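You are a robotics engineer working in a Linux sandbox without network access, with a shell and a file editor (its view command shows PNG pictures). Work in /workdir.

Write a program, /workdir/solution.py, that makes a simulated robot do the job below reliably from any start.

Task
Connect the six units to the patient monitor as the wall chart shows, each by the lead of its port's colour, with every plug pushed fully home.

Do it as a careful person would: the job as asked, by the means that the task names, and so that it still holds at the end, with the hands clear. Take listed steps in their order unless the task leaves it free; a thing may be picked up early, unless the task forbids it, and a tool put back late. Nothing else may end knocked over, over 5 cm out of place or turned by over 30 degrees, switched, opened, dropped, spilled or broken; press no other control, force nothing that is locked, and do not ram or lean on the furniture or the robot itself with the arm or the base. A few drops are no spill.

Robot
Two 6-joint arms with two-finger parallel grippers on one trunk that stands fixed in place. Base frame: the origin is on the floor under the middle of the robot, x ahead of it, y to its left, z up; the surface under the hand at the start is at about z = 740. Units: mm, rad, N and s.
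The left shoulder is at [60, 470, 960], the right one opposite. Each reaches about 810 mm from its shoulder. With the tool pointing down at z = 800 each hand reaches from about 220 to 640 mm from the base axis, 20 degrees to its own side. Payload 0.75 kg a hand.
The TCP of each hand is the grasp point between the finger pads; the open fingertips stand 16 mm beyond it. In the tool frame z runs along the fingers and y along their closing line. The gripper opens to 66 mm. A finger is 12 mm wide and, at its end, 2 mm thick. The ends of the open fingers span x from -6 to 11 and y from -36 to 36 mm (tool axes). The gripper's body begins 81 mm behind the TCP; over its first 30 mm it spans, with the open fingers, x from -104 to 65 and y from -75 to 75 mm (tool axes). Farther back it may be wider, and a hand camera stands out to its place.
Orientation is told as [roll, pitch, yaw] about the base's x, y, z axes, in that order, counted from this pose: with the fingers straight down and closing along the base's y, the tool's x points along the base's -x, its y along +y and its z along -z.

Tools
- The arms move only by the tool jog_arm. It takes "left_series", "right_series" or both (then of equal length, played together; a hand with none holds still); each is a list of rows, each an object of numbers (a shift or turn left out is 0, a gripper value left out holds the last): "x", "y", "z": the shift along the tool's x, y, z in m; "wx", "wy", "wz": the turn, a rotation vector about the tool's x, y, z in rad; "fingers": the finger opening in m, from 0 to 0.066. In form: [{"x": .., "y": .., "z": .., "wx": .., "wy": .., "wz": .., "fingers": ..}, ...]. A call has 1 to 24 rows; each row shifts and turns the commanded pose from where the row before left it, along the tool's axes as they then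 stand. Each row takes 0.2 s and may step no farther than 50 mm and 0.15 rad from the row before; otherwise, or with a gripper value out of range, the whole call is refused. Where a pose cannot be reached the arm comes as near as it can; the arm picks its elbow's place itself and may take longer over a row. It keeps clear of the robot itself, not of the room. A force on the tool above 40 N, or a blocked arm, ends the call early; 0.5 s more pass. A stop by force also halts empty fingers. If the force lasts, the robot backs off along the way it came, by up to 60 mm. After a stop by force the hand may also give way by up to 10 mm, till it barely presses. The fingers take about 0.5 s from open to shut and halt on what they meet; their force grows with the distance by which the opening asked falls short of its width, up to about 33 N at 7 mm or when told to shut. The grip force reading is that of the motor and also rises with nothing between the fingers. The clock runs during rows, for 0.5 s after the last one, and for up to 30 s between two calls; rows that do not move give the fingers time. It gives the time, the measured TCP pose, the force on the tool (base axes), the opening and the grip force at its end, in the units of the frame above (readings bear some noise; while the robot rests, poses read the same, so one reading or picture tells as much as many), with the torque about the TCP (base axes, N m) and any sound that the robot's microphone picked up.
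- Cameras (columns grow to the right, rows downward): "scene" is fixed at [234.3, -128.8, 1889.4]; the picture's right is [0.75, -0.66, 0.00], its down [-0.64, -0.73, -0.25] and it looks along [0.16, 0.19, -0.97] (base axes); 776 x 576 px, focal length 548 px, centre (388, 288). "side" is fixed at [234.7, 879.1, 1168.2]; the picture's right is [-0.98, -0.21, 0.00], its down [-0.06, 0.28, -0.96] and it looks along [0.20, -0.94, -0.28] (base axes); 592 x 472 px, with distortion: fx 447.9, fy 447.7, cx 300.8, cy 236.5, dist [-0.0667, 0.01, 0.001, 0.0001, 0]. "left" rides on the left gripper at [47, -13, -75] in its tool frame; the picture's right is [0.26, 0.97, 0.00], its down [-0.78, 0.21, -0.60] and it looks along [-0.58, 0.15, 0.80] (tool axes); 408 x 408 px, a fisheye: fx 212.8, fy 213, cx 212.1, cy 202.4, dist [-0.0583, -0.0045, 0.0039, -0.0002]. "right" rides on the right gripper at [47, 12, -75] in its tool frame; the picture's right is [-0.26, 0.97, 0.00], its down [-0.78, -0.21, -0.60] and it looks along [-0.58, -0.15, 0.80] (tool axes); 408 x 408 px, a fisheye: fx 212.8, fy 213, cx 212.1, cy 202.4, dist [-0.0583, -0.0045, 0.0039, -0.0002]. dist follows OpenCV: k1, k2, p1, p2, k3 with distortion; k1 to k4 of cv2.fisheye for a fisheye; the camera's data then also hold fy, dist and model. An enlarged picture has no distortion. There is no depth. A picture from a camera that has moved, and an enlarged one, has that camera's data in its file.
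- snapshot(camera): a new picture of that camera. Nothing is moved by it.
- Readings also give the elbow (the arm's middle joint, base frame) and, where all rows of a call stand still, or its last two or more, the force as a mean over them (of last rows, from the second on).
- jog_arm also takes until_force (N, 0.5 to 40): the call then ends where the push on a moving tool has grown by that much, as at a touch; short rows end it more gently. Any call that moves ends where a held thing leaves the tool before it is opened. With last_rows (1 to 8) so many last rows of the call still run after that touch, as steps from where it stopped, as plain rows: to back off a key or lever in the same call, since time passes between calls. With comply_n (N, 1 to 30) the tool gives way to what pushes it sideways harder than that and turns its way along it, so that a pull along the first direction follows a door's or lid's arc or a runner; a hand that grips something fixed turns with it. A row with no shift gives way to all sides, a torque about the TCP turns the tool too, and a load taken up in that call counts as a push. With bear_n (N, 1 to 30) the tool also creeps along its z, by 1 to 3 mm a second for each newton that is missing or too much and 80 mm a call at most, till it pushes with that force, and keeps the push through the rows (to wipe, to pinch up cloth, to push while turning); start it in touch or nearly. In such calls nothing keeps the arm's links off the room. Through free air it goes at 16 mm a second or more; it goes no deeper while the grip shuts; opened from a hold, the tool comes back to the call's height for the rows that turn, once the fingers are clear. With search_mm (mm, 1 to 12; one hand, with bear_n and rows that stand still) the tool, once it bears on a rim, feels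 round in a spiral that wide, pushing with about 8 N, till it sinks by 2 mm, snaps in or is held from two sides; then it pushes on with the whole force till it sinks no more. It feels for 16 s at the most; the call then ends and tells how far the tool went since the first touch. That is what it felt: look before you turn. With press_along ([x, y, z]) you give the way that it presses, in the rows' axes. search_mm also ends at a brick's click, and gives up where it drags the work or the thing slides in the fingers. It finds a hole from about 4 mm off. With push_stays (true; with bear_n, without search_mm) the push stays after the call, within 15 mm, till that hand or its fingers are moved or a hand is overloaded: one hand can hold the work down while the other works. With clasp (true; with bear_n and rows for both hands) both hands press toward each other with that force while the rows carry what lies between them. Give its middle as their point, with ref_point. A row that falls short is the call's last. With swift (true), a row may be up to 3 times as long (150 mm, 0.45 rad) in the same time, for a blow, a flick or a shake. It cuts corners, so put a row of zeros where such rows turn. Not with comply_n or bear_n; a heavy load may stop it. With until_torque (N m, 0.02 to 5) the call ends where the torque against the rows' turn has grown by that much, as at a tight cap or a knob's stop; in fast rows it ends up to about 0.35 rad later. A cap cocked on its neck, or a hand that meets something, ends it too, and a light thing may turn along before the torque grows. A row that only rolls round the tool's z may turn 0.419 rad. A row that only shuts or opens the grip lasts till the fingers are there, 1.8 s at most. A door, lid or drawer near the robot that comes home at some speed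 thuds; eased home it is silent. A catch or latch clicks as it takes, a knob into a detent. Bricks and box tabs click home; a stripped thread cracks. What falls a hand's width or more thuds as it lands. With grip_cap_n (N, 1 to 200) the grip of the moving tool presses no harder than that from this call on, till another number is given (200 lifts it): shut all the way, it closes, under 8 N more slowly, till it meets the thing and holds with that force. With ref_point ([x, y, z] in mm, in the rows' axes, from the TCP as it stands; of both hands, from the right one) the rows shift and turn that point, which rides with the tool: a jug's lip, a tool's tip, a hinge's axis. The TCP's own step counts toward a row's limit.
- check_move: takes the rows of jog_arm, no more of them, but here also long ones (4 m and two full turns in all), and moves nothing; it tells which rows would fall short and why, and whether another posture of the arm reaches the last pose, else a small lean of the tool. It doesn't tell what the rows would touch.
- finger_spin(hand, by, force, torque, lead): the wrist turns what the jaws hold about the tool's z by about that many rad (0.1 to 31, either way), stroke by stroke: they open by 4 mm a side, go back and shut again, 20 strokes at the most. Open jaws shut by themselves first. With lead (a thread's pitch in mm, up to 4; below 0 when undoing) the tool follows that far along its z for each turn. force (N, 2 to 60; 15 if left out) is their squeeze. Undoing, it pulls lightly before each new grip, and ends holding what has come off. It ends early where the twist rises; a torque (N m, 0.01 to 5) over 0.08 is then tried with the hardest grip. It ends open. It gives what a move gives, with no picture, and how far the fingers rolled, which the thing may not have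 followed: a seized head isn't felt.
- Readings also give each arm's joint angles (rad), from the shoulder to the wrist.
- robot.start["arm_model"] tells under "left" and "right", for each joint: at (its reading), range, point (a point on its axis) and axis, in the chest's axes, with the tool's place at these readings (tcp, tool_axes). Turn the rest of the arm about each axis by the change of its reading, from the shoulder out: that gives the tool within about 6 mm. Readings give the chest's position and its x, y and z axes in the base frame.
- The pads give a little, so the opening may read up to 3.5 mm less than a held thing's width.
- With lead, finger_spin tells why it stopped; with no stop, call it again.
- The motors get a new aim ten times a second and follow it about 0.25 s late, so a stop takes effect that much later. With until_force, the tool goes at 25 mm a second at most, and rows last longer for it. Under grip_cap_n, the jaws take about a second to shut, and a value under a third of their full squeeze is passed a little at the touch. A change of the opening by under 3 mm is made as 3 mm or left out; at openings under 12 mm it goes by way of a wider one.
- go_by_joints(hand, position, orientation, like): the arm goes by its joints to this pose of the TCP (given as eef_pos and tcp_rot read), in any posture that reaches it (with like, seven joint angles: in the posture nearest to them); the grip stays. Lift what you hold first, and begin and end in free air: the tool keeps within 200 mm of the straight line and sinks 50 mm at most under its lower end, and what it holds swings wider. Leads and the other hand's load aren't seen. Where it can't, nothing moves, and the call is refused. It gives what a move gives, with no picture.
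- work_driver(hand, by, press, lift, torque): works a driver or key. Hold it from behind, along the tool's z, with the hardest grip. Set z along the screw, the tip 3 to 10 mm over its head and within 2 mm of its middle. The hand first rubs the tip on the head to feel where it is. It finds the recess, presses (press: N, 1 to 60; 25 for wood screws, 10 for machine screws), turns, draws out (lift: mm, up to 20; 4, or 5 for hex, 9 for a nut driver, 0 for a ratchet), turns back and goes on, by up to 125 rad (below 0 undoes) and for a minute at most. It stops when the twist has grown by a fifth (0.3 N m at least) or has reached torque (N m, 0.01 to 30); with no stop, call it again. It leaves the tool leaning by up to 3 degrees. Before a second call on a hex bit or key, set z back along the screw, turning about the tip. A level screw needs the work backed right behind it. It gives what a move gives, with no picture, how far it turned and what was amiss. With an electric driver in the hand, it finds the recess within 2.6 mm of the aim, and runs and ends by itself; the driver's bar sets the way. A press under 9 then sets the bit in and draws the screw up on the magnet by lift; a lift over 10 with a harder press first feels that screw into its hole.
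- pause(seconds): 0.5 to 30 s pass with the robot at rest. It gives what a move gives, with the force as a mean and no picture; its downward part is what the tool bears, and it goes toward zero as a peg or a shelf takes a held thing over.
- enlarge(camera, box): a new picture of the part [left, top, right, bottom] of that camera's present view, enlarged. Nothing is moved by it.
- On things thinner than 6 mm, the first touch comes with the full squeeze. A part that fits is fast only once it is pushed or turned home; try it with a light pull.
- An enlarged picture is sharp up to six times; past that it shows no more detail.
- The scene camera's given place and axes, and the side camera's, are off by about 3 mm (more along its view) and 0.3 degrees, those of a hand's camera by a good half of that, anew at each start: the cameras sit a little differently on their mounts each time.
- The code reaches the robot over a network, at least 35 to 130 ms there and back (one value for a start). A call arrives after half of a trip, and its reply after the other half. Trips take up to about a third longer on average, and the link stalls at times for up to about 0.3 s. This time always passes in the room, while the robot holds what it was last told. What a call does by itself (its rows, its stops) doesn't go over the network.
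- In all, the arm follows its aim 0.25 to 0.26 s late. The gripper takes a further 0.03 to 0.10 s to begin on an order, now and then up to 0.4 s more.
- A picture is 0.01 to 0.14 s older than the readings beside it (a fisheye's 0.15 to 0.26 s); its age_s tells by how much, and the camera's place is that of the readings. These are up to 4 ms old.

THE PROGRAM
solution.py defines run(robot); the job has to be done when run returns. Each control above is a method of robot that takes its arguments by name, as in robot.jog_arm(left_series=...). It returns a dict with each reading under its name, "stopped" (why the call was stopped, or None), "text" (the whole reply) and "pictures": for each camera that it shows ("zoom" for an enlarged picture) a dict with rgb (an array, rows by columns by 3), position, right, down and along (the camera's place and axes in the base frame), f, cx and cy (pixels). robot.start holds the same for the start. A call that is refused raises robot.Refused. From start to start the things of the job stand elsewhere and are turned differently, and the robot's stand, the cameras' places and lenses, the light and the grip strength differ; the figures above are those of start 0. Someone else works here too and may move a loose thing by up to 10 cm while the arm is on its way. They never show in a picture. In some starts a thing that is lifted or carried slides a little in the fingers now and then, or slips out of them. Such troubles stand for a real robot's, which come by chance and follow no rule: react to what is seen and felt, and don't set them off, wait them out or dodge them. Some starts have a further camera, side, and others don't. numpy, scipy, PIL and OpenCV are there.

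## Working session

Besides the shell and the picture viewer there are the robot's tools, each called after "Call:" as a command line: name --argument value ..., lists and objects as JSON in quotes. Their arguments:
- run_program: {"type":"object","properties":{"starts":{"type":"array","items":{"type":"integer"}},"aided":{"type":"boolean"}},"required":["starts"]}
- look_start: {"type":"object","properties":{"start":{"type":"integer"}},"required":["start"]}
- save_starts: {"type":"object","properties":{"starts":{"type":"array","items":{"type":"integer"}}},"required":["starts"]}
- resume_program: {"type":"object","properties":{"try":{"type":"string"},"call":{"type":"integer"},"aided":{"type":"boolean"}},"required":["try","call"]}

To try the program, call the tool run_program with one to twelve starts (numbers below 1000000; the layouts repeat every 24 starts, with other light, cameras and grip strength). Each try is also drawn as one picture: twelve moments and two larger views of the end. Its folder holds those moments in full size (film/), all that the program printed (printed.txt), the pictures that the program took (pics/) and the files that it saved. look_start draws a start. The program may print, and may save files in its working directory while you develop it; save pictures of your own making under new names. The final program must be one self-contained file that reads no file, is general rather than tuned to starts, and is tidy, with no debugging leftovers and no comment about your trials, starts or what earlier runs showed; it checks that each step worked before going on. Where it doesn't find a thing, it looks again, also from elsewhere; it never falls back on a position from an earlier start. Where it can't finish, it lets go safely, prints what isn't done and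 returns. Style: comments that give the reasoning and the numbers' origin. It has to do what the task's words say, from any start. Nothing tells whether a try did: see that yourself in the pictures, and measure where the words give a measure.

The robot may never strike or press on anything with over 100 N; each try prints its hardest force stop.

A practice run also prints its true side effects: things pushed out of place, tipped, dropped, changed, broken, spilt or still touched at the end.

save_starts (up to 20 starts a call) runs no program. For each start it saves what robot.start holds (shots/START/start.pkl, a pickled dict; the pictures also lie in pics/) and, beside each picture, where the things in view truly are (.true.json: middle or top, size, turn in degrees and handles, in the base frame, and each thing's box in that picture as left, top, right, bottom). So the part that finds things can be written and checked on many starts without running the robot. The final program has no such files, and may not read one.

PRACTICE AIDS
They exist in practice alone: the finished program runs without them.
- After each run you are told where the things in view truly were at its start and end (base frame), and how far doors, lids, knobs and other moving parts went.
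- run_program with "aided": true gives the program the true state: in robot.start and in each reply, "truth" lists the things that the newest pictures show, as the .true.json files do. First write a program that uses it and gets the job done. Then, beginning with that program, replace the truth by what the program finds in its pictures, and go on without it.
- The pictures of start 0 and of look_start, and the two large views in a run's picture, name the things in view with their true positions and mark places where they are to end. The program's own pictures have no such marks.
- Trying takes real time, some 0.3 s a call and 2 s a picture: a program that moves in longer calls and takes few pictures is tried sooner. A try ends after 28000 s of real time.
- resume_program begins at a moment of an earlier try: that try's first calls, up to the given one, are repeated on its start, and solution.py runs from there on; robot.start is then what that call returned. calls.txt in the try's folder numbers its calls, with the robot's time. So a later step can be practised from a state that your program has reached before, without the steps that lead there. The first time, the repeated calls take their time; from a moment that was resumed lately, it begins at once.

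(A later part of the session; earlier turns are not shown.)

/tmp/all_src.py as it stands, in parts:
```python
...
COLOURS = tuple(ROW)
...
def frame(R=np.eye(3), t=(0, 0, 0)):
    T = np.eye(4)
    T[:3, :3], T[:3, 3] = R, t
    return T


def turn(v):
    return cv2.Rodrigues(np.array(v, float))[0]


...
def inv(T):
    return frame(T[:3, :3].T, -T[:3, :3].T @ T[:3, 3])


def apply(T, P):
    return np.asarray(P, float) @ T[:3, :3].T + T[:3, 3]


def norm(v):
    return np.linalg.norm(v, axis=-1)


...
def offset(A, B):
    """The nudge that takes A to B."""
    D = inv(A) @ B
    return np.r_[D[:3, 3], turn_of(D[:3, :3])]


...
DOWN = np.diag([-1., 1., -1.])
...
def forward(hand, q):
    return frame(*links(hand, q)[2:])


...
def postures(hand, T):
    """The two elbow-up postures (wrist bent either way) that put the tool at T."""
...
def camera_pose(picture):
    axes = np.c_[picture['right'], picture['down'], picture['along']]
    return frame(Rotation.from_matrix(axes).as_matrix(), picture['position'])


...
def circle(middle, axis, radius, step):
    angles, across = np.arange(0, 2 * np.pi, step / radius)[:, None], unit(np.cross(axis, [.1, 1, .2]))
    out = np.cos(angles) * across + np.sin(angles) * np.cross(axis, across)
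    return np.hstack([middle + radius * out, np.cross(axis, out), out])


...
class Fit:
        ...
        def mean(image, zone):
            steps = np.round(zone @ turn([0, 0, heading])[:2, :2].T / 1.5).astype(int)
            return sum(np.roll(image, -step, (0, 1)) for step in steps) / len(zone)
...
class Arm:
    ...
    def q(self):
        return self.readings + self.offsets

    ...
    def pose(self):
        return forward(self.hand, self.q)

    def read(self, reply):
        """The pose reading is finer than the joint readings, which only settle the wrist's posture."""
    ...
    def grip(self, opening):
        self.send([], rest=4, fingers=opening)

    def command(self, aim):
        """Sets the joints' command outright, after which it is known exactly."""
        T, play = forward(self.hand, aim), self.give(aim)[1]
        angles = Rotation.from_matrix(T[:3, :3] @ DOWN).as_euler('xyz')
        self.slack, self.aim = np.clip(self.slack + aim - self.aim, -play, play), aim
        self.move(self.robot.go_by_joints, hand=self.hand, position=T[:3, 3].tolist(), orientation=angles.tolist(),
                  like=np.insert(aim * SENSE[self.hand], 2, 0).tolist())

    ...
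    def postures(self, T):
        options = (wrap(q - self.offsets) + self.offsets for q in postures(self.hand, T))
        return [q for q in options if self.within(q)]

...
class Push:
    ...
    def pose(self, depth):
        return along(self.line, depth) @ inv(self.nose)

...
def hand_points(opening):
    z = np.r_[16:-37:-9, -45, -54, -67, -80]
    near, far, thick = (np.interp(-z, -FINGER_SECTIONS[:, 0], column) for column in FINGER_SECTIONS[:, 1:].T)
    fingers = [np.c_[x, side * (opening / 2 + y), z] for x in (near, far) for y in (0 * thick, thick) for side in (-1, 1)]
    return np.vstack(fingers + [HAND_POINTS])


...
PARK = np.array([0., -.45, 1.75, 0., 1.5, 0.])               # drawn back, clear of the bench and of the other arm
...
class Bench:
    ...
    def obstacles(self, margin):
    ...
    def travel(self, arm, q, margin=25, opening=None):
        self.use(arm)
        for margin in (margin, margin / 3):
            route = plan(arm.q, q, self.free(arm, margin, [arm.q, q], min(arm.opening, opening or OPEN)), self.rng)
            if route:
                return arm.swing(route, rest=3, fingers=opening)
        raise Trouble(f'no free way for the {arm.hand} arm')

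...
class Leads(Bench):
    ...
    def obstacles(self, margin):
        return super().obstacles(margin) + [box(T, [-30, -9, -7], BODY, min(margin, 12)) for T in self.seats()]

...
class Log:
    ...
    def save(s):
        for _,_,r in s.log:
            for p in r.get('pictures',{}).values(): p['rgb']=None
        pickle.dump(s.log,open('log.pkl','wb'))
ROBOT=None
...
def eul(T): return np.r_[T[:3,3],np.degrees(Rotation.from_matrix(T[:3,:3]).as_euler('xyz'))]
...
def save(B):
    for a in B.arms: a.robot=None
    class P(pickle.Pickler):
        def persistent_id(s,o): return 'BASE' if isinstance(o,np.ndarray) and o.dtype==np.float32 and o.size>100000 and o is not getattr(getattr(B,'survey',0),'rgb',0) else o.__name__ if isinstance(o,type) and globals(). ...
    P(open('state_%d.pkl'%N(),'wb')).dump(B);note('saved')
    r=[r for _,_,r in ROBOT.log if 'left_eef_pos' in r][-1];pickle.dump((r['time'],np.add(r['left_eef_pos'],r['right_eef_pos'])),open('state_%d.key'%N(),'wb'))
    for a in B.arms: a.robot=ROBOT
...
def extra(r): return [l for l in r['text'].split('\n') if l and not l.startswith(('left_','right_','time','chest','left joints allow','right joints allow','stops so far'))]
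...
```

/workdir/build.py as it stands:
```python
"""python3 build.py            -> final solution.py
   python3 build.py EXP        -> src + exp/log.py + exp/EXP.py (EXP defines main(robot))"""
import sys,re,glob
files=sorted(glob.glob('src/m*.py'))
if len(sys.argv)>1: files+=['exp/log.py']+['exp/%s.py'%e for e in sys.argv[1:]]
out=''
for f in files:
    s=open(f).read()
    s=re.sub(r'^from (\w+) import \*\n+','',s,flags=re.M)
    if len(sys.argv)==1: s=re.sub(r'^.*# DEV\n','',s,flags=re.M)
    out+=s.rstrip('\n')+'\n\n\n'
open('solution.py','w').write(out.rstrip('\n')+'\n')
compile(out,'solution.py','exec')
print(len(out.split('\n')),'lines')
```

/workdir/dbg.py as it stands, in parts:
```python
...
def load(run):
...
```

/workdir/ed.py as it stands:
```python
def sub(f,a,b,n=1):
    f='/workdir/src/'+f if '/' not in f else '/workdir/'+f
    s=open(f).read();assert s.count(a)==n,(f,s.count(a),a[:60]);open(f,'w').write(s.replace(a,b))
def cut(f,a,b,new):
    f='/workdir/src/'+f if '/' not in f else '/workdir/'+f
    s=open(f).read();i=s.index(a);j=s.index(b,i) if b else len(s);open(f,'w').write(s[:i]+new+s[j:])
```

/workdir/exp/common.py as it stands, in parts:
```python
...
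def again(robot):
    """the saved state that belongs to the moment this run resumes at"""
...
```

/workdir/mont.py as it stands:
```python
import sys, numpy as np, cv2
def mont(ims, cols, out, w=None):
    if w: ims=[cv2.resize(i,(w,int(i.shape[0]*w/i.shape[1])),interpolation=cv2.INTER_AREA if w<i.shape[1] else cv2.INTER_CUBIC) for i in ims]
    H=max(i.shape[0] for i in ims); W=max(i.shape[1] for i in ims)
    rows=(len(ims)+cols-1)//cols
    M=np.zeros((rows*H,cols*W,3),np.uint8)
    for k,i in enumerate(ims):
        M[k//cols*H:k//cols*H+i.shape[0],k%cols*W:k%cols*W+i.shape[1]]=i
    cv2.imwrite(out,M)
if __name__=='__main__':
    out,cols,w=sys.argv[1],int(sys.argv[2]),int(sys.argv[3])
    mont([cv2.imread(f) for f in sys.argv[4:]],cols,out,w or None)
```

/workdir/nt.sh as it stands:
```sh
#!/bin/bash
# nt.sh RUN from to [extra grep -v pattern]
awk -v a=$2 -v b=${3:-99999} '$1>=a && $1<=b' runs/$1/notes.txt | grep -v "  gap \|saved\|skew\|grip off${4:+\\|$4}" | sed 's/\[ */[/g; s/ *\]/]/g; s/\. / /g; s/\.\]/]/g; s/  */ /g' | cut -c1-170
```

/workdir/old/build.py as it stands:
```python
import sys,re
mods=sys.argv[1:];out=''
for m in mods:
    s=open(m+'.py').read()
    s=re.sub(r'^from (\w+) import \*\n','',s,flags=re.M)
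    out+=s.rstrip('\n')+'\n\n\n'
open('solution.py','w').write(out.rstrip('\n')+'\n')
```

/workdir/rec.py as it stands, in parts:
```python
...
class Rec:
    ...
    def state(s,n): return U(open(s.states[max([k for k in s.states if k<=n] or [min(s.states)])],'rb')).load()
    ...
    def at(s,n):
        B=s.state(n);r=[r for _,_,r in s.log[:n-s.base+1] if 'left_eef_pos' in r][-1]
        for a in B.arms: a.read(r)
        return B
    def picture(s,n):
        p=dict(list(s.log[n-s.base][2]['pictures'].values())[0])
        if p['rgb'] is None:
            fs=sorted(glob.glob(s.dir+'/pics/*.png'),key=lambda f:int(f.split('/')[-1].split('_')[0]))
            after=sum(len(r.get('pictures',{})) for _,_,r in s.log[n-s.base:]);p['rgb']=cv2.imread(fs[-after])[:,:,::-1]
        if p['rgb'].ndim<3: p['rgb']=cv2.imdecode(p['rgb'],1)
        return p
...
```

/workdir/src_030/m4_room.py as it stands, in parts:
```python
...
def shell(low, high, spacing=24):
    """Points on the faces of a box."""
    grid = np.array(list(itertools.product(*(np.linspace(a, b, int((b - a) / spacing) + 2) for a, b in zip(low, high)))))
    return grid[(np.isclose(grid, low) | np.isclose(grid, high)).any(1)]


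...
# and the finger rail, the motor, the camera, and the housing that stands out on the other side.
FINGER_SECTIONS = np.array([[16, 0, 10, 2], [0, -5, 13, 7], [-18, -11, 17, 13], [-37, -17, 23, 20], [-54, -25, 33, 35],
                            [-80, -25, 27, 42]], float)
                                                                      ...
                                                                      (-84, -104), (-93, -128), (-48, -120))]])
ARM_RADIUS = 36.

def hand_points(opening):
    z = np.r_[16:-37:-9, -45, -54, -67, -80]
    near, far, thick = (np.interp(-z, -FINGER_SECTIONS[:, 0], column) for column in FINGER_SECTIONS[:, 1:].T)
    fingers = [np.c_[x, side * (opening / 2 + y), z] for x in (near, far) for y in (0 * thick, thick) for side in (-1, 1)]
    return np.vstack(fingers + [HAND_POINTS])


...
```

```bash
cd /workdir && for s in 0 1 2 5 8 10; do echo -n "$s: "; grep -E "^[0-9]+ (WAY|ROUND|shut)" runs/033_start$s/notes.txt | awk '{if ($2=="shut") {if ($5=="18.0") printf "%s%s:%s ", h, c, $3} else {c=substr($3,1,3); h=($0 ~ /left/)?"L":"R"}}'; echo; done; python3 - <<'E'
from rec import *
for s in range(1,13):
    B=Rec('027_start%d'%s).state(9999);print(s,eul(B.devices['monitor'])[[0,1,5]].round(),[(c[:3],len(v)) for c,v in B.found.items()])
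E
./nt.sh 033_start0 345 356; ./nt.sh 033_start2 528 567
```

```text
0: Lyel:16.7 Lyel:16.7 Lyel:16.7 Lyel:17.0 Lblu:16.7 Lblu:16.7 Lblu:16.7 Lred:16.7 Lred:17.0 Rbla:16.7 Rbla:16.7 Rbla:16.7 Rgre:16.7 Lgre:16.7 Rgre:16.7 
1: Lora:16.8 Rora:16.8 Rora:16.8 Rora:16.8 Lyel:16.8 Lyel:16.8 Lyel:16.8 Lblu:16.8 Lblu:16.8 Lred:16.8 Lred:16.8 Rbla:18.4 Rbla:17.2 Rgre:16.8 Rgre:16.8 
2: Rora:16.6 Rora:16.6 Rora:16.6 Ryel:17.0 Ryel:16.6 Lyel:16.6 Lblu:16.6 Lblu:17.0 Lblu:16.6 Lblu:16.6 Rblu:16.6 Rblu:16.6 Rblu:16.6 Lblu:16.6 
5: Lora:16.8 Rora:16.8 Lyel:16.8 Lyel:16.8 Lyel:16.8 Lblu:16.8 Lblu:16.9 Lred:16.8 Lred:16.8 Rbla:16.9 Rbla:16.9 
8: Ryel:18.4 Lyel:17.6 Lyel:16.9 Lyel:16.9 Lblu:16.9 
10: Rora:16.8 Rora:16.8 Rora:16.8 Ryel:16.8 Lyel:17.8 Lblu:16.8 Lblu:16.8 Rblu:16.8 Lblu:16.8 Lred:16.8 Lred:16.8 Lred:16.8 Lred:16.8 Lred:16.8 Lred:16.8 Lred:16.8 Rbla:16.8 
1 [462.  34. -13.] [('bla', 2), ('gre', 1), ('ora', 2), ('yel', 2), ('blu', 2), ('red', 2)]
2 [509. -23.   9.] [('bla', 2), ('gre', 1), ('ora', 2), ('yel', 1), ('blu', 2), ('red', 0)]
3 [498.  13.  -4.] [('bla', 2), ('gre', 0), ('ora', 2), ('yel', 1), ('blu', 2), ('red', 2)]
4 [489. -17. -12.] [('bla', 2), ('gre', 1), ('ora', 1), ('yel', 1), ('blu', 2), ('red', 2)]
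5 [492.  14. -16.] [('bla', 2), ('gre', 2), ('ora', 2), ('yel', 1), ('blu', 2), ('red', 2)]
6 [495.  98.  -3.] [('bla', 2), ('gre', 2), ('ora', 1), ('yel', 1), ('blu', 2), ('red', 2)]
7 [534.  36.   6.] [('bla', 1), ('gre', 1), ('ora', 2), ('yel', 1), ('blu', 2), ('red', 2)]
8 [524.  58.   6.] [('bla', 2), ('gre', 1), ('ora', 2), ('yel', 2), ('blu', 2), ('red', 2)]
9 [510. -35.  12.] [('bla', 2), ('gre', 2), ('ora', 2), ('yel', 1), ('blu', 2), ('red', 1)]
10 [ 507. -150.   -8.] [('bla', 2), ('gre', 1), ('ora', 2), ('yel', 1), ('blu', 2), ('red', 1)]
11 [512. -42.   8.] [('bla', 2), ('gre', 2), ('ora', 1), ('yel', 1), ('blu', 2), ('red', 0)]
12 [497.   9.   9.] [('bla', 2), ('gre', 1), ('ora', 1), ('yel', 2), ('blu', 2), ('red', 1)]
345 fit blue 144 0.98 [457, 343, 745, 1, 1, 69]
345 fit blue 145 0.99 [500, 326, 746, 2, 0, 70]
345 WAY blue monitor [500 326 746 2 0 70] left [45 0 0 1] [-0.62 0.75 1.48 0.77 1.29 -2.19] 
347 standoff 96 0.99 [0.8 0.6 1.1 -2.2 -1.5 -0.3] [500 327 747 -0 -1 69]
349 near 83 1.00 [-0.7 -0 0.9 0.3 0.9 0.2] [499.6 326.3 747.5 -0.1 -0.4 69.6]
352 shut 16.7 of 18.0
355 in hand 105 0.93 [0.4 0.1 -3.7 -0.5 -11.2 0.3] 16.7
355 TROUBLE no free way for the blue plug
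528 fit blue 98 0.99 [409, -40, 744, 1, 6, -25]
528 WAY blue monitor [409 -40 744 1 6 -25] right [45 0 0 1] [1.12 0.88 1.17 -0.74 1.19 1.88] 
531 standoff 94 0.99 [-0.4 0.2 2.3 -0.3 -0.1 -0.2] [409 -40 746 0 6 -25]
533 near 82 1.00 [-0.7 0.1 0.7 -0.2 1.3 -0.1] [408.2 -39.2 747.5 -0 7.8 -25.5]
535 shut 16.6 of 18.0
538 in hand 112 0.98 [2.4 0.4 -4.5 -1.2 -26.4 1.4] 17.0
538 TROUBLE no free way for the blue plug
541 in hand 104 0.91 [-0.4 0.1 0.4 -0 0.3 0.1] 16.6
549 fit blue 149 1.00 [316, 226, 745, 0, -1, 80]
550 fit blue 55 0.89 [418, -86, 747, -1, 2, -15]
550 fit blue 44 0.76 [417, -87, 747, -5, 14, -22]
553 fit blue 107 0.76 [419, -88, 745, 0, 4, -16]
553 fit blue 33 0.38 [389, -76, 741, -76, 21, 168]
556 fit blue 89 0.95 [419, -88, 746, 0, 3, -15]
556 WAY blue monitor [419 -88 746 -0 3 -15] right [45 0 0 1] [1.07 0.71 1.54 -0.94 0.94 1.93] 
559 standoff 94 1.00 [0.6 0.9 0.3 0.4 0.6 -2.2] [420 -87 746 0 3 -17]
561 near 82 1.00 [-0.6 -0.4 0.6 -0.3 1.2 -0.1] [419.1 -87.5 746.7 -0.1 4.6 -16.8]
563 shut 16.6 of 18.0
566 in hand 107 0.94 [2.1 0.6 -3.3 -1.1 -31.1 1] 17.0
566 TROUBLE no free way for the blue plug
```

```bash
cd /workdir && cat > t22.py <<'E'
from rec import *
for run,ns in (('033_start5',[581,583,594]),('033_start10',[641,645,656,674,675]),('033_start0',[163,516,517,530]),('033_start1',[528]),('033_start8',[115,193,397])):
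    R=Rec(run)
    for n in ns:
        B=R.at(n);name,k,r=R.log[n]
        h=k.get('hand') or k.get('camera') or list(k)[0].split('_')[0];a=B.arms[h=='right']
        P=hand_points(a.opening);W=apply(a.pose,P);out=[]
        names=['stand','table','mon','wall']+list(COLOURS)+['seat']*12
        for nm,(into,half,m) in zip(names,B.obstacles(0)):
            b=np.abs(apply(into,W))-half;d=norm(np.maximum(b,0))+np.minimum(b.max(-1),0)
            if d.min()<45: out.append('%s %.0f@%s'%(nm,d.min(),P[d.argmin()].round().astype(int).tolist()))
        print(run[4:],n,name[:5],h[0],'q',a.q.round(2),'lead',(a.aim-a.readings).round(2) if 0 else '',a.pose[:3,3].round(),'F',a.force.round(),out)
E
python3 t22.py
```

```text
start5 581 enlar r q [0.63 0.56 1.8  0.01 0.77 2.51] lead  [ 403. -220.  769.] F [1. 1. 3.] ['table 17@[0, -20, 16]', 'green 4@[-8, 58, -62]', 'orange 8@[30, 56, -67]']
start5 583 go_by r q [ 0.63  0.57  1.81 -0.02  0.72  2.57] lead  [ 408. -218.  766.] F [-9. -6. 28.] ['table 13@[0, -20, 16]', 'green 2@[-8, 58, -62]', 'orange 6@[33, 53, -54]']
start5 594 jog_a r q [ 0.36  0.47  2.2   1.71  0.61 -2.5 ] lead  [ 408. -220.  795.] F [-3. -1.  2.] ['table 41@[10, 15, 16]', 'green 2@[-25, -58, -62]', 'black 24@[25, -58, -100]', 'seat 24@[68, -25, -90]']
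start10 641 enlar r q [ 0.33  0.37  2.01 -0.32  1.04  2.39] lead  [ 381. -417.  814.] F [-6. -2.  2.] ['green 7@[-25, 58, -62]', 'orange 22@[25, 58, -100]']
start10 645 go_by r q [ 0.34  0.48  2.05 -0.39  0.84  2.52] lead  [ 386. -415.  764.] F [-10.   1.  31.] ['table 10@[10, -20, 16]', 'green 7@[-25, 60, -80]', 'orange 24@[25, 58, -100]', 'seat 25@[68, 25, -70]']
start10 656 enlar r q [ 0.33  0.45  2.05 -0.36  0.89  2.45] lead  [ 382. -417.  775.] F [1. 1. 3.] ['table 21@[10, 15, 16]', 'green 8@[-25, 58, -62]', 'orange 25@[25, 58, -100]', 'seat 33@[68, 25, -70]']
start10 674 enlar r q [ 0.53  0.49  1.98 -0.49  0.78  2.11] lead  [ 416. -341.  774.] F [-3. -1. 14.] ['table 21@[10, -20, 16]', 'mon 42@[27, 60, -80]', 'green 14@[-102, 22, -96]', 'orange 11@[-25, 58, -62]', 'seat 2@[15, 28, -11]']
start10 675 go_by r q [ 0.55  0.51  1.98 -0.51  0.78  2.13] lead  [ 411. -338.  767.] F [-4. -2.  5.] ['table 13@[10, 20, 16]', 'mon 45@[8, 58, -81]', 'green 17@[-102, 22, -96]', 'orange 16@[-25, 58, -62]', 'seat 43@[33, 53, -54]', 'seat 3@[-12, 31, -20]']
start0 163 jog_a l q [-0.7   0.81  1.19 -0.58  0.84  1.47] lead  [465.  20. 830.] F [-26.  20.  10.] ['mon 13@[25, 58, -62]']
start0 516 enlar r q [ 0.15  0.51  2.31  1.63  0.72 -2.69] lead  [ 384. -287.  769.] F [-5. -1.  4.] ['table 15@[10, -20, 16]', 'black 35@[-25, -60, -80]']
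start0 517 go_by r q [ 0.17  0.53  2.3   1.68  0.71 -2.71] lead  [ 385. -282.  761.] F [ 0. -1.  1.] ['table 7@[10, -20, 16]', 'black 36@[-25, -60, -80]']
start0 530 enlar r q [ 0.74  0.85  1.46 -0.4   1.54  2.72] lead  [ 384. -282.  770.] F [0. 0. 3.] ['table 16@[10, 20, 16]', 'green 31@[27, 60, -80]', 'orange 44@[25, 58, -100]']
start1 528 enlar r q [ 0.93  0.37  2.12  2.54 -0.56 -0.03] lead  [ 335. -203.  793.] F [ 4.  5. -6.] ['table 38@[10, -10, 16]']
start8 115 enlar r q [ 0.6   0.88  1.18  0.68  1.19 -2.52] lead  [431. -71. 800.] F [-9. -6.  2.] ['table 43@[10, 11, 16]', 'mon 30@[25, -58, -100]', 'orange 5@[68, -25, -90]']
start8 193 enlar r q [ 1.06  1.16  0.7  -0.6   1.67  2.17] lead  [410. -69. 788.] F [ -7. -13.   3.] ['table 34@[10, -20, 16]']
start8 397 enlar l q [ 0.16  0.37  2.45  1.54 -0.82  0.12] lead  [383. 376. 803.] F [-5. -1.  3.] []
```

```bash
cd /workdir && python3 - <<'E'
from rec import *
for run,ns in (('033_start0',[517]),('033_start5',[594,530]),('033_start10',[675]),('033_start1',[578])):
    R=Rec(run)
    for n in ns: print(run,n,R.log[n][2]['stopped'],extra(R.log[n][2])[:3])
R=Rec('033_start0');print([l for l in R.log[517][2]['text'].split('\n') if 'allow' in l])
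print(R.log[0][2]['arm_model']['left'])
E
./nt.sh 033_start0 508 531; cat > exp/e12.py <<'E'
def main(robot):
    B=again(robot);A=B.arms[0]
    B.travel(B.arms[1],PARK)
    c=pickle.load(open('/workdir/shots/0/start.pkl','rb'))['pictures']['side']
    for yaw,op in ((10,20),(55,20),(100,20),(100,66),(145,36)):
        T=frame(turn([0,0,np.radians(yaw)])@DOWN,[330,330,1020])
        q=min(A.postures(T),key=lambda q:norm(q-A.q));B.travel(A,q,opening=op);A.grip(op)
        X=apply(inv(camera_pose(c)),apply(A.pose,[0,0,-70]));u,v=X[:2]/X[2]*c['f']+[c['cx'],c['cy']]
        ROBOT.enlarge(camera='side',box=[int(u-110),int(v-88),int(u+110),int(v+88)]);save(B)
    B.travel(A,PARK)
    for spin in (-2.9,-2.2,-1.5,-.7,0,.7,1.5,2.2,2.9):
        for w in (1.85,2.,2.15,-1.8):
            q=np.array([0,-.2,1.2,0,w,spin]);T=forward('left',q)
            d=offset(forward('left',A.aim),T)/[1e3,1e3,1e3,1,1,1]
            if w>0:
                try: A.command(q);print(spin,w,(A.aim-A.readings).round(2))
                except Trouble as t: print(spin,w,t);A.command(PARK)
E
python3 build.py common e12; ls runs/033_start0/state_*.pkl | sed 's/.*_//' | sort -n | head -3
```

```text
033_start0 517 stopped (right hand): the force on the tool passed its limit at 40 N (the readings are from after the stop); the commanded pose is now the measured one ['stopped (right hand): the force on the tool passed its limit at 40 N (the readings are from after the stop); the commanded pose is now the measured one']
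033_start5 594 stopped in row 4 (right hand): the force on the tool passed its limit at 43 N (the readings are from after the stop); the commanded pose is now the measured one ['stopped in row 4 (right hand): the force on the tool passed its limit at 43 N (the readings are from after the stop); the commanded pose is now the measured one']
033_start5 530 stopped (right hand): the force on the tool passed its limit at 40 N (the readings are from after the stop); the commanded pose is now the measured one ['stopped (right hand): the force on the tool passed its limit at 40 N (the readings are from after the stop); the commanded pose is now the measured one']
033_start10 675 stopped (right hand): the force on the tool passed its limit at 40 N (the readings are from after the stop); the commanded pose is now the measured one ['stopped (right hand): the force on the tool passed its limit at 40 N (the readings are from after the stop); the commanded pose is now the measured one']
033_start1 578 stopped (right hand): the force on the tool passed its limit at 40 N (the readings are from after the stop); the commanded pose is now the measured one ['stopped (right hand): the force on the tool passed its limit at 40 N (the readings are from after the stop); the commanded pose is now the measured one']
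[]
{'at': [0.86621, 0.06353, 0.0, 1.34478, 0.00157, 1.74882, 0.86254], 'range': [[-3.05433, 3.05433], [-1.81514, 1.22173], [0.0, 0.0], [0.03491, 3.10669], [-3.05433, 3.05433], [-1.8326, 2.19911], [-3.05433, 3.05433]], 'point': [[60.0, 470.0, -48.1], [60.0, 470.0, 0.0], [60.0, 470.0, 0.0], [110.8, 410.2, 295.6], [238.7, 259.8, 327.9], [302.6, 184.6, 344.1], [301.4, 185.8, 239.4]], 'axis': [[0.0, 0.0, -1.0], [0.7618, 0.6478, 0.0], [0.0, 0.0, 0.0], [0.7618, 0.6478, 0.0], [-0.6392, 0.7518, -0.1617], [0.762, 0.6476, -0.0015], [0.0112, -0.0109, 0.9999]], 'slides': [False, False, False, False, False, False, False], 'tcp': [300.5, 186.8, 144.4], 'tool_axes': [[-0.9999, 0.003, 0.0104], [0.0031, 0.9999, 0.0108], [-0.0104, 0.0109, -0.9999]]}
508 fit black 114 0.81 [385, -284, 747, -2, -1, -104]
508 fit black 108 0.75 [362, -299, 747, -1, -1, -94]
508 fit black 31 0.53 [400, -213, 765, 76, -20, 70]
509 fit black 114 0.80 [385, -284, 747, -2, -2, -104]
509 fit black 107 0.74 [362, -299, 748, -1, -1, -94]
509 fit black 57 0.63 [362, -244, 736, 72, 17, 88]
512 fit black 115 0.88 [362, -299, 747, -2, 1, -93]
512 fit black 101 0.86 [385, -284, 747, 1, -2, 76]
512 WAY black monitor [385 -284 747 1 -2 76] right [45 0 0 1] [0.14 0.36 2.32 1.48 0.76 -2.48] 
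514 standoff 68 0.72 [-0 0.5 -0.9 -0.8 1.6 -0] [385 -284 746 0 -1 76]
516 near 64 0.79 [0.1 -0.1 0.4 -0 0.7 -0.2] [384.7 -283.5 746.2 0 0.2 75.7]
517 TROUBLE the right arm was stopped: stopped (right hand): the force on the tool passed its limit at 40 N (the readings are from after the stop); the commanded pose is 
525 fit black 130 0.89 [385, -284, 747, -3, -2, -105]
525 fit black 117 0.99 [357, -300, 748, -4, -2, -92]
525 WAY black monitor [385 -284 747 -3 -2 -105] right [45 0 0 1] [0.73 0.79 1.42 -0.39 1.67 2.64] 
528 standoff 76 0.81 [0.8 0.4 -1.2 2.8 1.2 0.4] [385 -285 746 -0 -1 -104]
530 near 47 0.57 [0.5 0.1 0.2 -0.1 0.4 0.2] [384.6 -285.2 745.6 -0.3 -0.6 -104]
1888 lines
48.pkl
157.pkl
164.pkl
```

Call:
resume_program --try "033_start0" --call 48

```text
start 0: the program crashed; ended at 128 s after 15 calls; force stops 0; side effects: none; picture: runs/034_start0/film.png
truly, at the start (base frame, mm): red lead middle [367.0, 210.0, 743.0]; red plug middle [372.0, 341.0, 747.0], turned -7.0 degrees; red plug middle [417.0, 335.0, 747.0], turned -7.0 degrees; blue lead middle [457.0, 209.0, 744.0]; blue plug middle [462.0, 339.0, 747.0], turned -21.0 degrees; blue plug middle [505.0, 323.0, 747.0], turned -21.0 degrees; yellow lead middle [385.0, 20.0, 743.0]; yellow plug middle [348.0, 116.0, 747.0], turned 8.0 degrees; yellow plug middle [394.0, 123.0, 747.0], turned 8.0 degrees; orange lead middle [486.0, 119.0, 743.0]; orange plug middle [439.0, 27.0, 747.0], turned 166.0 degrees; orange plug middle [483.0, 16.0, 747.0], turned 166.0 degrees; green lead middle [263.0, -135.0, 743.0]; green plug middle [282.0, -263.0, 747.0], turned -161.0 degrees; green plug middle [325.0, -248.0, 747.0], turned -161.0 degrees; black lead middle [415.0, -226.0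, 743.0]
truly, at the end (base frame, mm): red lead middle [367.0, 210.0, 743.0]; red plug middle [372.0, 341.0, 747.0], turned -7.0 degrees; red plug middle [417.0, 335.0, 747.0], turned -7.0 degrees; blue lead middle [457.0, 209.0, 744.0]; blue plug middle [462.0, 339.0, 747.0], turned -21.0 degrees; blue plug middle [505.0, 323.0, 747.0], turned -21.0 degrees; yellow lead middle [385.0, 20.0, 743.0]; yellow plug middle [348.0, 116.0, 747.0], turned 8.0 degrees; yellow plug middle [394.0, 123.0, 747.0], turned 8.0 degrees; orange lead middle [486.0, 119.0, 743.0]; orange plug middle [439.0, 27.0, 747.0], turned 166.0 degrees; orange plug middle [483.0, 16.0, 747.0], turned 166.0 degrees; green lead middle [263.0, -135.0, 743.0]; green plug middle [282.0, -263.0, 747.0], turned -161.0 degrees; green plug middle [325.0, -248.0, 747.0], turned -161.0 degrees; black lead middle [415.0, -226.0, 743.0]
restored 033_start0/state_48.key 1.0
calls 15 real 25 s, in calls 25 s
Traceback (most recent call last):
  File "solution.py", line 1803, in run
    try: main(robot)
         ~~~~^^^^^^^
  File "solution.py", line 1875, in main
    q=min(A.postures(T),key=lambda q:norm(q-A.q));B.travel(A,q,opening=op);A.grip(op)
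ValueError: min() iterable argument is empty
```

```bash
cd /workdir && cat > t23.py <<'E'
from rec import *
R=Rec('034_start0');ims=[]
for i,(n,k,r) in enumerate(R.log):
    if n=='enlarge':
        c=R.picture(i+R.base);B=R.at(i+R.base);a=B.arms[0]
        im=(255*np.clip(c['rgb'][:,:,::-1]/150,0,1)**.6).astype(np.uint8).copy()
        X=apply(inv(camera_pose(c))@a.pose,hand_points(a.opening));uv=X[:,:2]/X[:,2:]*c['f']+[c['cx'],c['cy']]
        for p in uv: cv2.circle(im,tuple(p.round().astype(int).tolist()),1,(0,255,255),-1)
        print(i+R.base,apply(inv(a.pose),c['position']).round(),c['f']/X[:,2].mean())
        ims.append(im)
mont(ims,2,'v/a.png')
E
python3 t23.py
```

```text
54 [   0.  558. -147.] 2.143635103459998
57 [-396.  393. -147.] 2.1440001269612217
60 [-558.    0. -147.] 2.144612859674168
63 [-558.    0. -149.] 2.1433856795919155
```

View /workdir/v/a.png

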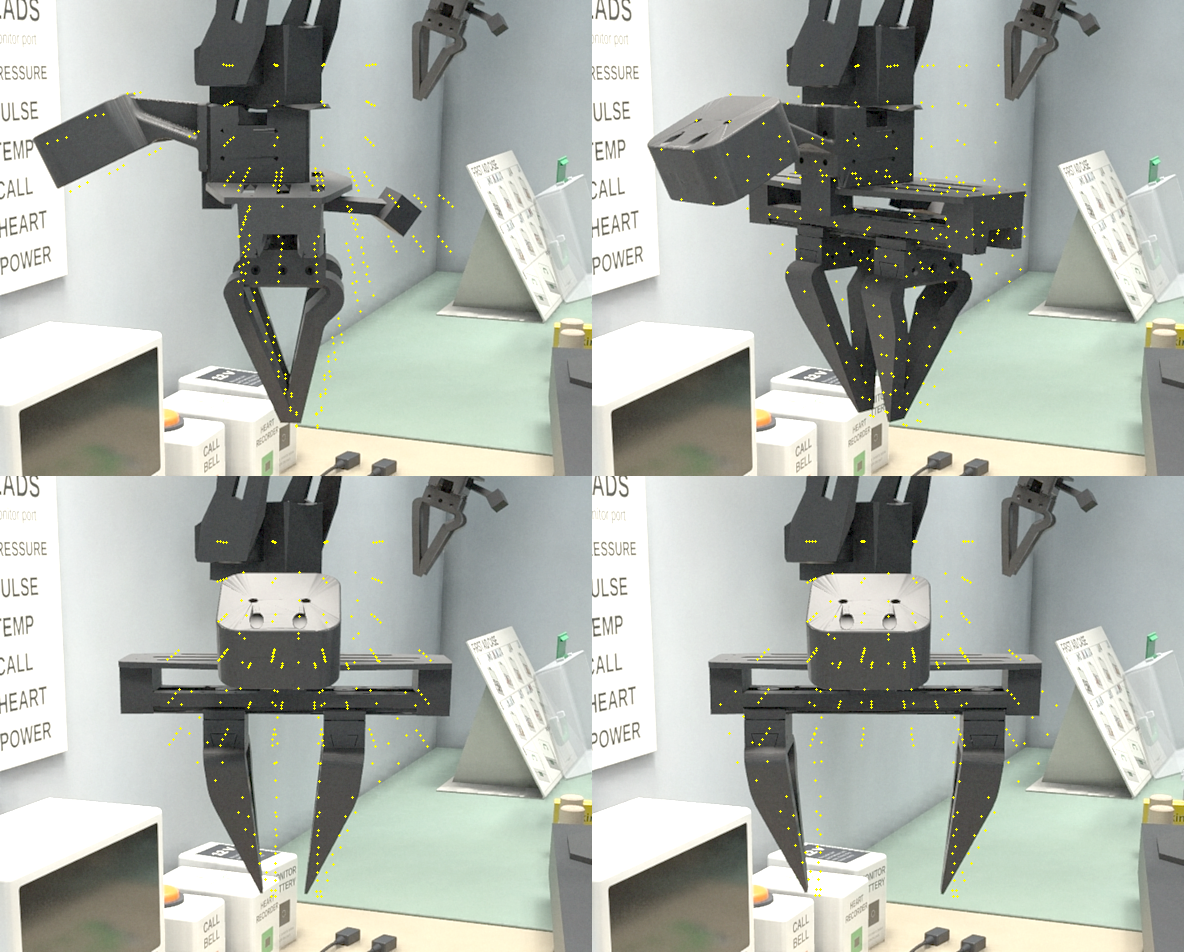

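```bash
cd /workdir && python3 - <<'E'
from ed import *
cut('m4_room.py','FINGER_SECTIONS =','ARM_RADIUS','''FINGER_SECTIONS = np.array([[16, 0, 10, 2], [0, -5, 13, 9], [-18, -12, 17, 17], [-37, -20, 24, 26], [-48, -27, 30, 29],
                            [-76, -20, 20, 29]], float)
HAND_POINTS = np.vstack([shell([-20, -79, -105], [20, 79, -75]), shell([-36, -32, -150], [33, 32, -90]),
                         shell([44, -25, -92], [66, 25, -72]),
                         [[x, y, z] for y in (-25, 0, 25)
                          for x, z in ((-102, -94), (-113, -116), (-73, -137), (-66, -112), (-84, -103), (-93, -128))]])
''')
sub('m4_room.py','z = np.r_[16:-37:-9, -45, -54, -67, -80]','z = np.r_[16:-40:-9, -48, -62]')
s=open('exp/e12.py').read()
open('exp/e12.py','w').write('''def main(robot):
    B=again(robot);A=B.arms[0]
    B.travel(B.arms[1],PARK);B.travel(A,PARK)
    for spin in (-2.9,-2.2,-1.5,-.7,0,.7,1.5,2.2,2.9):
        for w in (1.85,2.,2.15):
            q=np.array([0,-.2,1.2,0,w,spin])
            try: A.command(q);print(spin,w,np.abs(A.aim-A.readings).max().round(2),end=' | ')
            except Trouble as t: print(spin,w,str(t)[:150]);A.command(PARK);break
''')
E
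python3 build.py common e12
```

```text
1879 lines
```

Call:
resume_program --try "033_start0" --call 48

```text
start 0: the program ran to its end; ended at 146 s after 31 calls; force stops 0; side effects: none; picture: runs/035_start0/film.png
truly, at the start (base frame, mm): red lead middle [367.0, 210.0, 743.0]; red plug middle [372.0, 341.0, 747.0], turned -7.0 degrees; red plug middle [417.0, 335.0, 747.0], turned -7.0 degrees; blue lead middle [457.0, 209.0, 744.0]; blue plug middle [462.0, 339.0, 747.0], turned -21.0 degrees; blue plug middle [505.0, 323.0, 747.0], turned -21.0 degrees; yellow lead middle [385.0, 20.0, 743.0]; yellow plug middle [348.0, 116.0, 747.0], turned 8.0 degrees; yellow plug middle [394.0, 123.0, 747.0], turned 8.0 degrees; orange lead middle [486.0, 119.0, 743.0]; orange plug middle [439.0, 27.0, 747.0], turned 166.0 degrees; orange plug middle [483.0, 16.0, 747.0], turned 166.0 degrees; green lead middle [263.0, -135.0, 743.0]; green plug middle [282.0, -263.0, 747.0], turned -161.0 degrees; green plug middle [325.0, -248.0, 747.0], turned -161.0 degrees; black lead middle [415.0, -226.0, 743.0]
truly, at the end (base frame, mm): red lead middle [367.0, 210.0, 743.0]; red plug middle [372.0, 341.0, 747.0], turned -7.0 degrees; red plug middle [417.0, 335.0, 747.0], turned -7.0 degrees; blue lead middle [457.0, 209.0, 744.0]; blue plug middle [462.0, 339.0, 747.0], turned -21.0 degrees; blue plug middle [505.0, 323.0, 747.0], turned -21.0 degrees; yellow lead middle [385.0, 20.0, 743.0]; yellow plug middle [348.0, 116.0, 747.0], turned 8.0 degrees; yellow plug middle [394.0, 123.0, 747.0], turned 8.0 degrees; orange lead middle [486.0, 119.0, 743.0]; orange plug middle [439.0, 27.0, 747.0], turned 166.0 degrees; orange plug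 middle [483.0, 16.0, 747.0], turned 166.0 degrees; green lead middle [263.0, -135.0, 743.0]; green plug middle [282.0, -263.0, 747.0], turned -161.0 degrees; green plug middle [325.0, -248.0, 747.0], turned -161.0 degrees; black lead middle [415.0, -226.0, 743.0]
restored 033_start0/state_48.key 0.4
-2.9 1.85 0.01 | -2.9 2.0 0.01 | -2.9 2.15 0.01 | -2.2 1.85 0.01 | -2.2 2.0 0.01 | -2.2 2.15 0.01 | -1.5 1.85 0.01 | -1.5 2.0 0.01 | -1.5 2.15 0.01 | -0.7 1.85 0.01 | -0.7 2.0 0.01 | -0.7 2.15 0.01 | 0 1.85 0.01 | 0 2.0 0.01 | 0 2.15 0.01 | 0.7 1.85 0.01 | 0.7 2.0 0.01 | 0.7 2.15 0.01 | 1.5 1.85 0.01 | 1.5 2.0 0.01 | 1.5 2.15 0.01 | 2.2 1.85 0.01 | 2.2 2.0 0.01 | 2.2 2.15 0.01 | 2.9 1.85 0.01 | 2.9 2.0 0.01 | 2.9 2.15 0.01 | calls 31 real 50 s, in calls 50 s
```

```bash
cd /workdir; for s in 0 1 2 5 8 10; do echo "== $s"; awk '/^[0-9]+ WAY/{c=$3" "$4" "(($0 ~ /left/)?"L":"R")} /push/{ if ($0 ~ /snap/) print c, prev " >> " $0; prev=$0} /STUCK|stopped/{print c, prev, "!!"}' runs/033_start$s/notes.txt | sed -E 's/\[ */[/g; s/ *\]/]/g; s/\. / /g; s/\.\]/]/g; s/  */ /g; s/[0-9]+ push [0-9.]+ //g; s/ 1[678]\.[0-9]( |$)/ /g; s/heard: snap//' | cut -c1-150; done
```

```text
== 0
 7 [15.5 -7.2 -5.7 -0.9 0.7 -0.4] [-14 -1 2] 1.00 30.5 !!
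yellow monitor L 20 [25.8 0.9 -0.1 0.2 -0.2 -0.3] [-20 3 1] 1.00 >> 20 [31 1.3 0.2 0.3 -0.3 -0.3] [-20 2 2] 1.00 
yellow yellow L 12 [27.8 0.3 -1.2 0.4 0.2 -0.3] [-19 3 0] 1.00 >> 12 [30.3 -0.1 -1.1 0.3 0.3 -0.4] [-18 4 0] 1.00 
blue monitor L 12 [7.6 0.7 0 0 0.1 0.1] [-18 7 5] 1.00 >> 12 [9.9 0.4 0 -0 0.1 0.1] [-24 10 6] 1.00 
blue blue L 17 [6.8 0.4 -0.3 0.2 0.5 0.2] [-26 2 2] 1.00 >> 20 [8.7 0.4 -0.3 -0.2 0.3 0.3] [-27 2 -0] 1.00 
red monitor L 7 [7.1 0.6 0.2 -0.2 0 0.3] [-13 3 6] 1.00 >> 12 [9.1 0.7 0.2 -0.1 -0.1 0] [-19 6 6] 1.00 
red red L 12 [6.8 -0.5 -0.1 0 0.3 -0.1] [-22 -1 2] 1.00 >> 17 [9.6 -0.6 -0.1 0.1 0.2 -0.3] [-23 -0 -0] 1.00 
black monitor R 17 [10.7 -0.4 -0.1 0 0 -0.1] [-25 0 3] 1.00 !!
black monitor R 7 [7.8 -0.5 -0.5 0.3 0 -0.5] [-7 5 5] 1.00 >> 7 [10.2 -0.2 -0.7 -0 -0.2 -0.1] [-18 -19 6] 1.00 
black black R 20 [9.2 0.2 -0.2 0.2 0.4 -0.1] [-24 -11 3] 1.00 >> 20 [11.1 0.1 -0.4 0.2 0.4 -0.1] [-27 -13 5] 1.00 
green monitor L 12 [11.8 0.7 -0 0.2 0.1 -0.2] [-17 7 3] 1.00 >> 12 [13.8 0.8 0 0.1 0.2 -0.1] [-22 12 4] 1.00 
green green R 23 [11.2 0 -1.1 -0 0.2 -0.2] [-29 -5 2] 1.00 >> 26 [15.1 -0.2 0.8 -0 -0.2 -0.2] [-31 -7 1] 0.89 
== 1
orange monitor R 20 [26.2 0.5 -0.1 0.6 0.2 -0] [-17 -5 -0] 0.74 >> 20 [30.7 0.9 -0.2 0.5 0.2 0.2] [-20 -10 2] 0.75 
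orange orange R 20 [26 0.2 -0.2 -0.4 -0 0.3] [-19 -5 1] 0.93 >> 20 [30.5 0.2 -0.2 -0.4 -0.1 0.4] [-21 -4 0] 0.93 
yellow monitor L 20 [27.7 0.3 -0.9 0.2 0.1 -0.1] [-25 5 3] 1.00 >> 20 [30.6 0.4 -0.6 0.2 -0 -0.2] [-24 5 2] 1.00 
yellow yellow L 20 [28.6 0.7 -0.9 0.1 -0 -0.1] [-23 4 2] 1.00 >> 20 [30.9 0.9 -0.9 0 -0 0] [-23 3 2] 1.00 
blue monitor L 17 [7.8 0.4 -0.3 -0.2 0.2 0.1] [-17 3 2] 1.00 >> 17 [10.1 0.5 -0.6 -0.1 0.2 -0.1] [-24 9 4] 1.00 
blue blue L 17 [7.1 -1.1 0.3 -0 0.1 0] [-25 9 5] 1.00 >> 20 [9.4 -1.8 0.1 -0.1 0 -0.1] [-24 9 2] 1.00 
red monitor L 17 [8 0.3 -0 -0.2 -0 -0.3] [-19 4 1] 1.00 >> 17 [8.4 0.2 -0.1 -0.2 -0 -0.2] [-33 12 4] 1.00 
red red L 17 [8.7 0.2 -0.2 0 0.3 0] [-19 0 -0] 1.00 >> 17 [11.3 0 -0.2 -0.1 0.2 0.2] [-24 -0 0] 1.00 
black monitor R 26 [6.8 1.3 -2.9 0.2 0.3 -0.2] [-27 -18 1] 0.53 !!
green monitor R 12 [9.7 0.5 0 0 -0 0.1] [-14 -4 2] 1.00 >> 17 [14 0 0 0.3 -0.2 -0] [-17 -12 1] 0.76 
green green R 12 [21 -2.1 0.2 0.1 0 -0.5] [-18 -6 7] 1.00 >> 12 [22.4 -1.8 -0.1 0 0 -0.2] [-21 -9 8] 1.00 
== 2
orange monitor R 17 [27.5 -0.1 -0.5 -0 -0.1 0] [-20 -4 0] 1.00 >> 17 [31.5 0 -0.6 -0 -0.1 0] [-21 -4 0] 1.00 
orange orange R 20 [30 0.2 -1 0.2 -0 -0.4] [-23 -10 1] 1.00 >> 20 [31.7 0 -1.1 -0 0.1 -0.2] [-27 -10 3] 1.00 
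yellow monitor L 17 [26.9 1 0.1 0 0.1 0.2] [-20 13 4] 0.85 >> 17 [30.4 1 -0.2 0 -0 0.1] [-20 14 2] 0.85 
blue monitor R 17 [7.9 0.1 -0.5 0.2 0.3 0.4] [-20 -4 1] 1.00 >> 17 [10.1 0.2 -0.4 0.4 0.3 0.1] [-28 -11 4] 1.00 
blue blue L 12 [6.3 0.6 -0.5 0.2 0.2 0.1] [-17 8 4] 1.00 >> 17 [10.5 1.3 0.2 0.2 -0 -0.2] [-18 5 0] 1.00 
== 5
yellow monitor L 17 [28.5 -0.2 0.2 0.1 0.1 -0.1] [-22 5 2] 1.00 >> 17 [31 -0.1 0.1 -0 0.1 -0.1] [-25 6 4] 1.00 
yellow yellow L 23 [29.4 0.1 1.3 0.2 0 -0.3] [-24 2 0] 1.00 >> 23 [32 0.1 -0.2 -0.1 0.2 -0] [-28 3 2] 1.00 
blue monitor L 17 [6.1 -0.3 -0.1 0 0 -0.1] [-28 10 6] 1.00 >> 20 [9.3 0.2 0.1 0.2 0.1 -0.3] [-21 4 1] 0.96 
blue blue L 20 [8.4 -0 -0.3 -0.1 0.5 -0.1] [-29 1 3] 1.00 >> 23 [10.4 -0.1 -0.1 -0.2 0.3 -0.3] [-29 1 -0] 1.00 
red monitor L 12 [6.5 -0.2 0.1 -0.3 0.2 0.4] [-19 6 3] 1.00 >> 17 [8.9 0.3 0.1 -0.3 0.2 -0] [-19 2 1] 1.00 
red red L 17 [6.7 1 -0.7 0 0.3 0.6] [-25 5 2] 1.00 >> 20 [8.9 -0.1 -0.5 0.1 0.2 0.1] [-27 6 -1] 1.00 
black monitor R 20 [5.9 0.3 0.1 0.3 0.2 -0.4] [-24 -16 2] 0.68 >> 23 [9.9 0.5 -0 0.4 0.2 -0.2] [-25 -24 3] 0.59 
black monitor R 23 [9.9 0.5 -0 0.4 0.2 -0.2] [-25 -24 3] 0.59  !!
black black R 12 [6.2 -0.1 -0.5 0.2 0.1 0.1] [-17 -10 6] 1.00 >> 17 [9.2 0.3 -0.2 0.2 0.2 -0.2] [-18 -9 3] 1.00 
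black black R 17 [10.3 0.3 -0.4 0.2 0.2 -0.2] [-20 -11 4] 1.00 !!
== 8
yellow monitor L 26 [28.1 -0.5 -2 -0 0.2 0.3] [-32 15 4] 0.71 !!
yellow yellow L 26 [31.7 -4.2 0.6 -0.9 -0.2 0.1] [-29 3 2] 0.87 >> 26 [33 -4.4 0.7 -0.9 -0.2 -0] [-29 4 3] 0.87 
== 10
orange monitor R 17 [29.4 -0.6 -0.4 -0.1 -0 0.4] [-18 -5 -1] 1.00 12.8 >> 17 [31.9 -0.4 -0.5 0 0.1 0.3] [-21 -7 3] 1.00 12.8 
orange orange R 12 [28.3 -0.1 -0.7 0.2 0.4 0.1] [-16 -3 2] 1.00 12.8 >> 12 [31.2 -0.5 -0.5 0.1 0.4 0] [-16 -3 2] 1.00 12.8 
yellow monitor R 17 [22.1 -0.1 -0.6 0.1 -0.2 -0.4] [-27 -23 6] 0.80 !!
yellow yellow L 20 [29.6 -0.7 -1 0.2 -0.2 -0.3] [-30 9 0] 1.00 >> 20 [32.1 -0.7 -1.2 0.2 -0.2 -0.3] [-32 9 -1] 1.00 
blue monitor R 12 [6.2 -0.2 -0.2 -0.1 -0 0.3] [-18 -10 4] 1.00 >> 17 [10 -0.6 -0.3 0.1 -0 0.2] [-18 -6 1] 0.93 
blue blue L 17 [9.6 -0.3 -0.7 0.2 0.3 -0.1] [-24 4 0] 1.00 >> 17 [11.5 0 -0.7 0.3 0.2 -0.1] [-28 5 -0] 1.00 
red monitor R 17 [11.5 0.1 -0.6 0.3 0.2 -0.2] [-27 4 -0] 1.00 !!
```

```bash
cd /workdir && ./nt.sh 033_start10 300 334 "fit "; ./nt.sh 033_start1 208 226 "fit "
```

```text
301 shut 16.8 of 18.0
305 in hand 103 0.94 [0.1 0.1 0.1 -0 -0.4 0.4] 16.8
306 port monitor 148 0.89 [-0.45 -0.35 0.11 -0.03 0.05 0.22]
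313 push 4 2 [4.1 -0.6 0.3 0.2 0 -0] [-5 -11 4] 1.00 16.8
314 push 4 2 [10.2 -0.4 0.3 0 -0.1 0.1] [-6 -11 2] 1.00 16.8
315 push 4 2 [12.7 -0.3 -0.1 0.4 0 -0.4] [-10 -17 6] 1.00 16.8
316 push 4 2 [15.2 -0.1 -0.3 0 -0.1 -0.2] [-9 -16 6] 1.00 16.8
317 push 4 2 [18 -0.2 -0.4 -0 -0.1 -0.2] [-10 -16 4] 1.00 16.8
318 push 4 2 [18.4 -0.1 -0.3 0 0 -0.2] [-12 -17 5] 1.00 16.8
319 push 1.5 7 [19 -0.2 -0.4 -0.1 0 -0.2] [-14 -13 3] 1.00 16.8
320 push 1.5 12 [20.2 -0.1 -0.3 -0.1 0 -0] [-18 -14 4] 1.00 16.8
321 push 1.5 17 [21.7 -0.3 -0.5 0.1 -0.1 -0.4] [-21 -13 4] 0.80 16.8
322 push 2 17 [22.1 -0.1 -0.6 0.1 -0.2 -0.4] [-27 -23 6] 0.80 16.8
322 STUCK yellow monitor [22.1 -0.1 -0.6]
328 port monitor 149 1.00 [0.29 0.27 -0.24 0.01 0.01 -0.05]
328 CHECK yellow monitor 144 0.92 [-10 0.5 -0 0.5 -0.1 -0.3]
330 port monitor 155 1.00 [0.08 0.08 0.28 0.02 -0 0.09]
330 CHECK yellow monitor 144 0.92 [-10 0.6 -0 0.6 -0.1 -0.3]
332 port yellow 96 1.00 [-1.56 -0.02 0.65 -0.01 0.03 0.28]
214 push 4 2 [3.9 -0.5 0.3 -0.1 0.1 0.1] [-4 -5 3] 1.00 16.8
215 push 4 2 [10.1 -0.3 0.4 -0.1 0.1 0.2] [-5 -7 3] 1.00 16.8
216 push 4 2 [12.4 0 0.3 0.3 0.3 -0.3] [-10 -12 6] 1.00 16.8
217 push 4 2 [14.2 -0.1 0.2 0.1 0.2 -0.2] [-8 -10 5] 1.00 16.8
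218 push 4 2 [15.4 0 -0.2 0 0.2 -0.2] [-9 -11 4] 1.00 16.8
219 push 1.5 7 [18.4 0.3 0.1 0.1 0.1 -0.1] [-11 -7 3] 1.00 16.8
220 push 4 7 [19.6 0.4 -0.5 0.2 0.1 -0.2] [-17 -15 7] 1.00 16.8
221 push 1.5 12 [20 0.4 -0.3 0 0.2 -0.2] [-20 -10 5] 1.00 16.8
222 push 1.5 17 [20.7 0.6 -0.5 0.2 0.2 -0.3] [-21 -8 5] 0.88 16.8
223 push 1.5 20 [26.2 0.5 -0.1 0.6 0.2 -0] [-17 -5 -0] 0.74 16.8
224 push 2 20 [30.7 0.9 -0.2 0.5 0.2 0.2] [-20 -10 2] 0.75 16.8 heard: snap
225 push 0.5 20 [30.9 1 -0.3 0.5 0.2 0.2] [-25 -16 4] 0.74 16.8
225 HOME orange monitor [30.9 1 -0.3]
```

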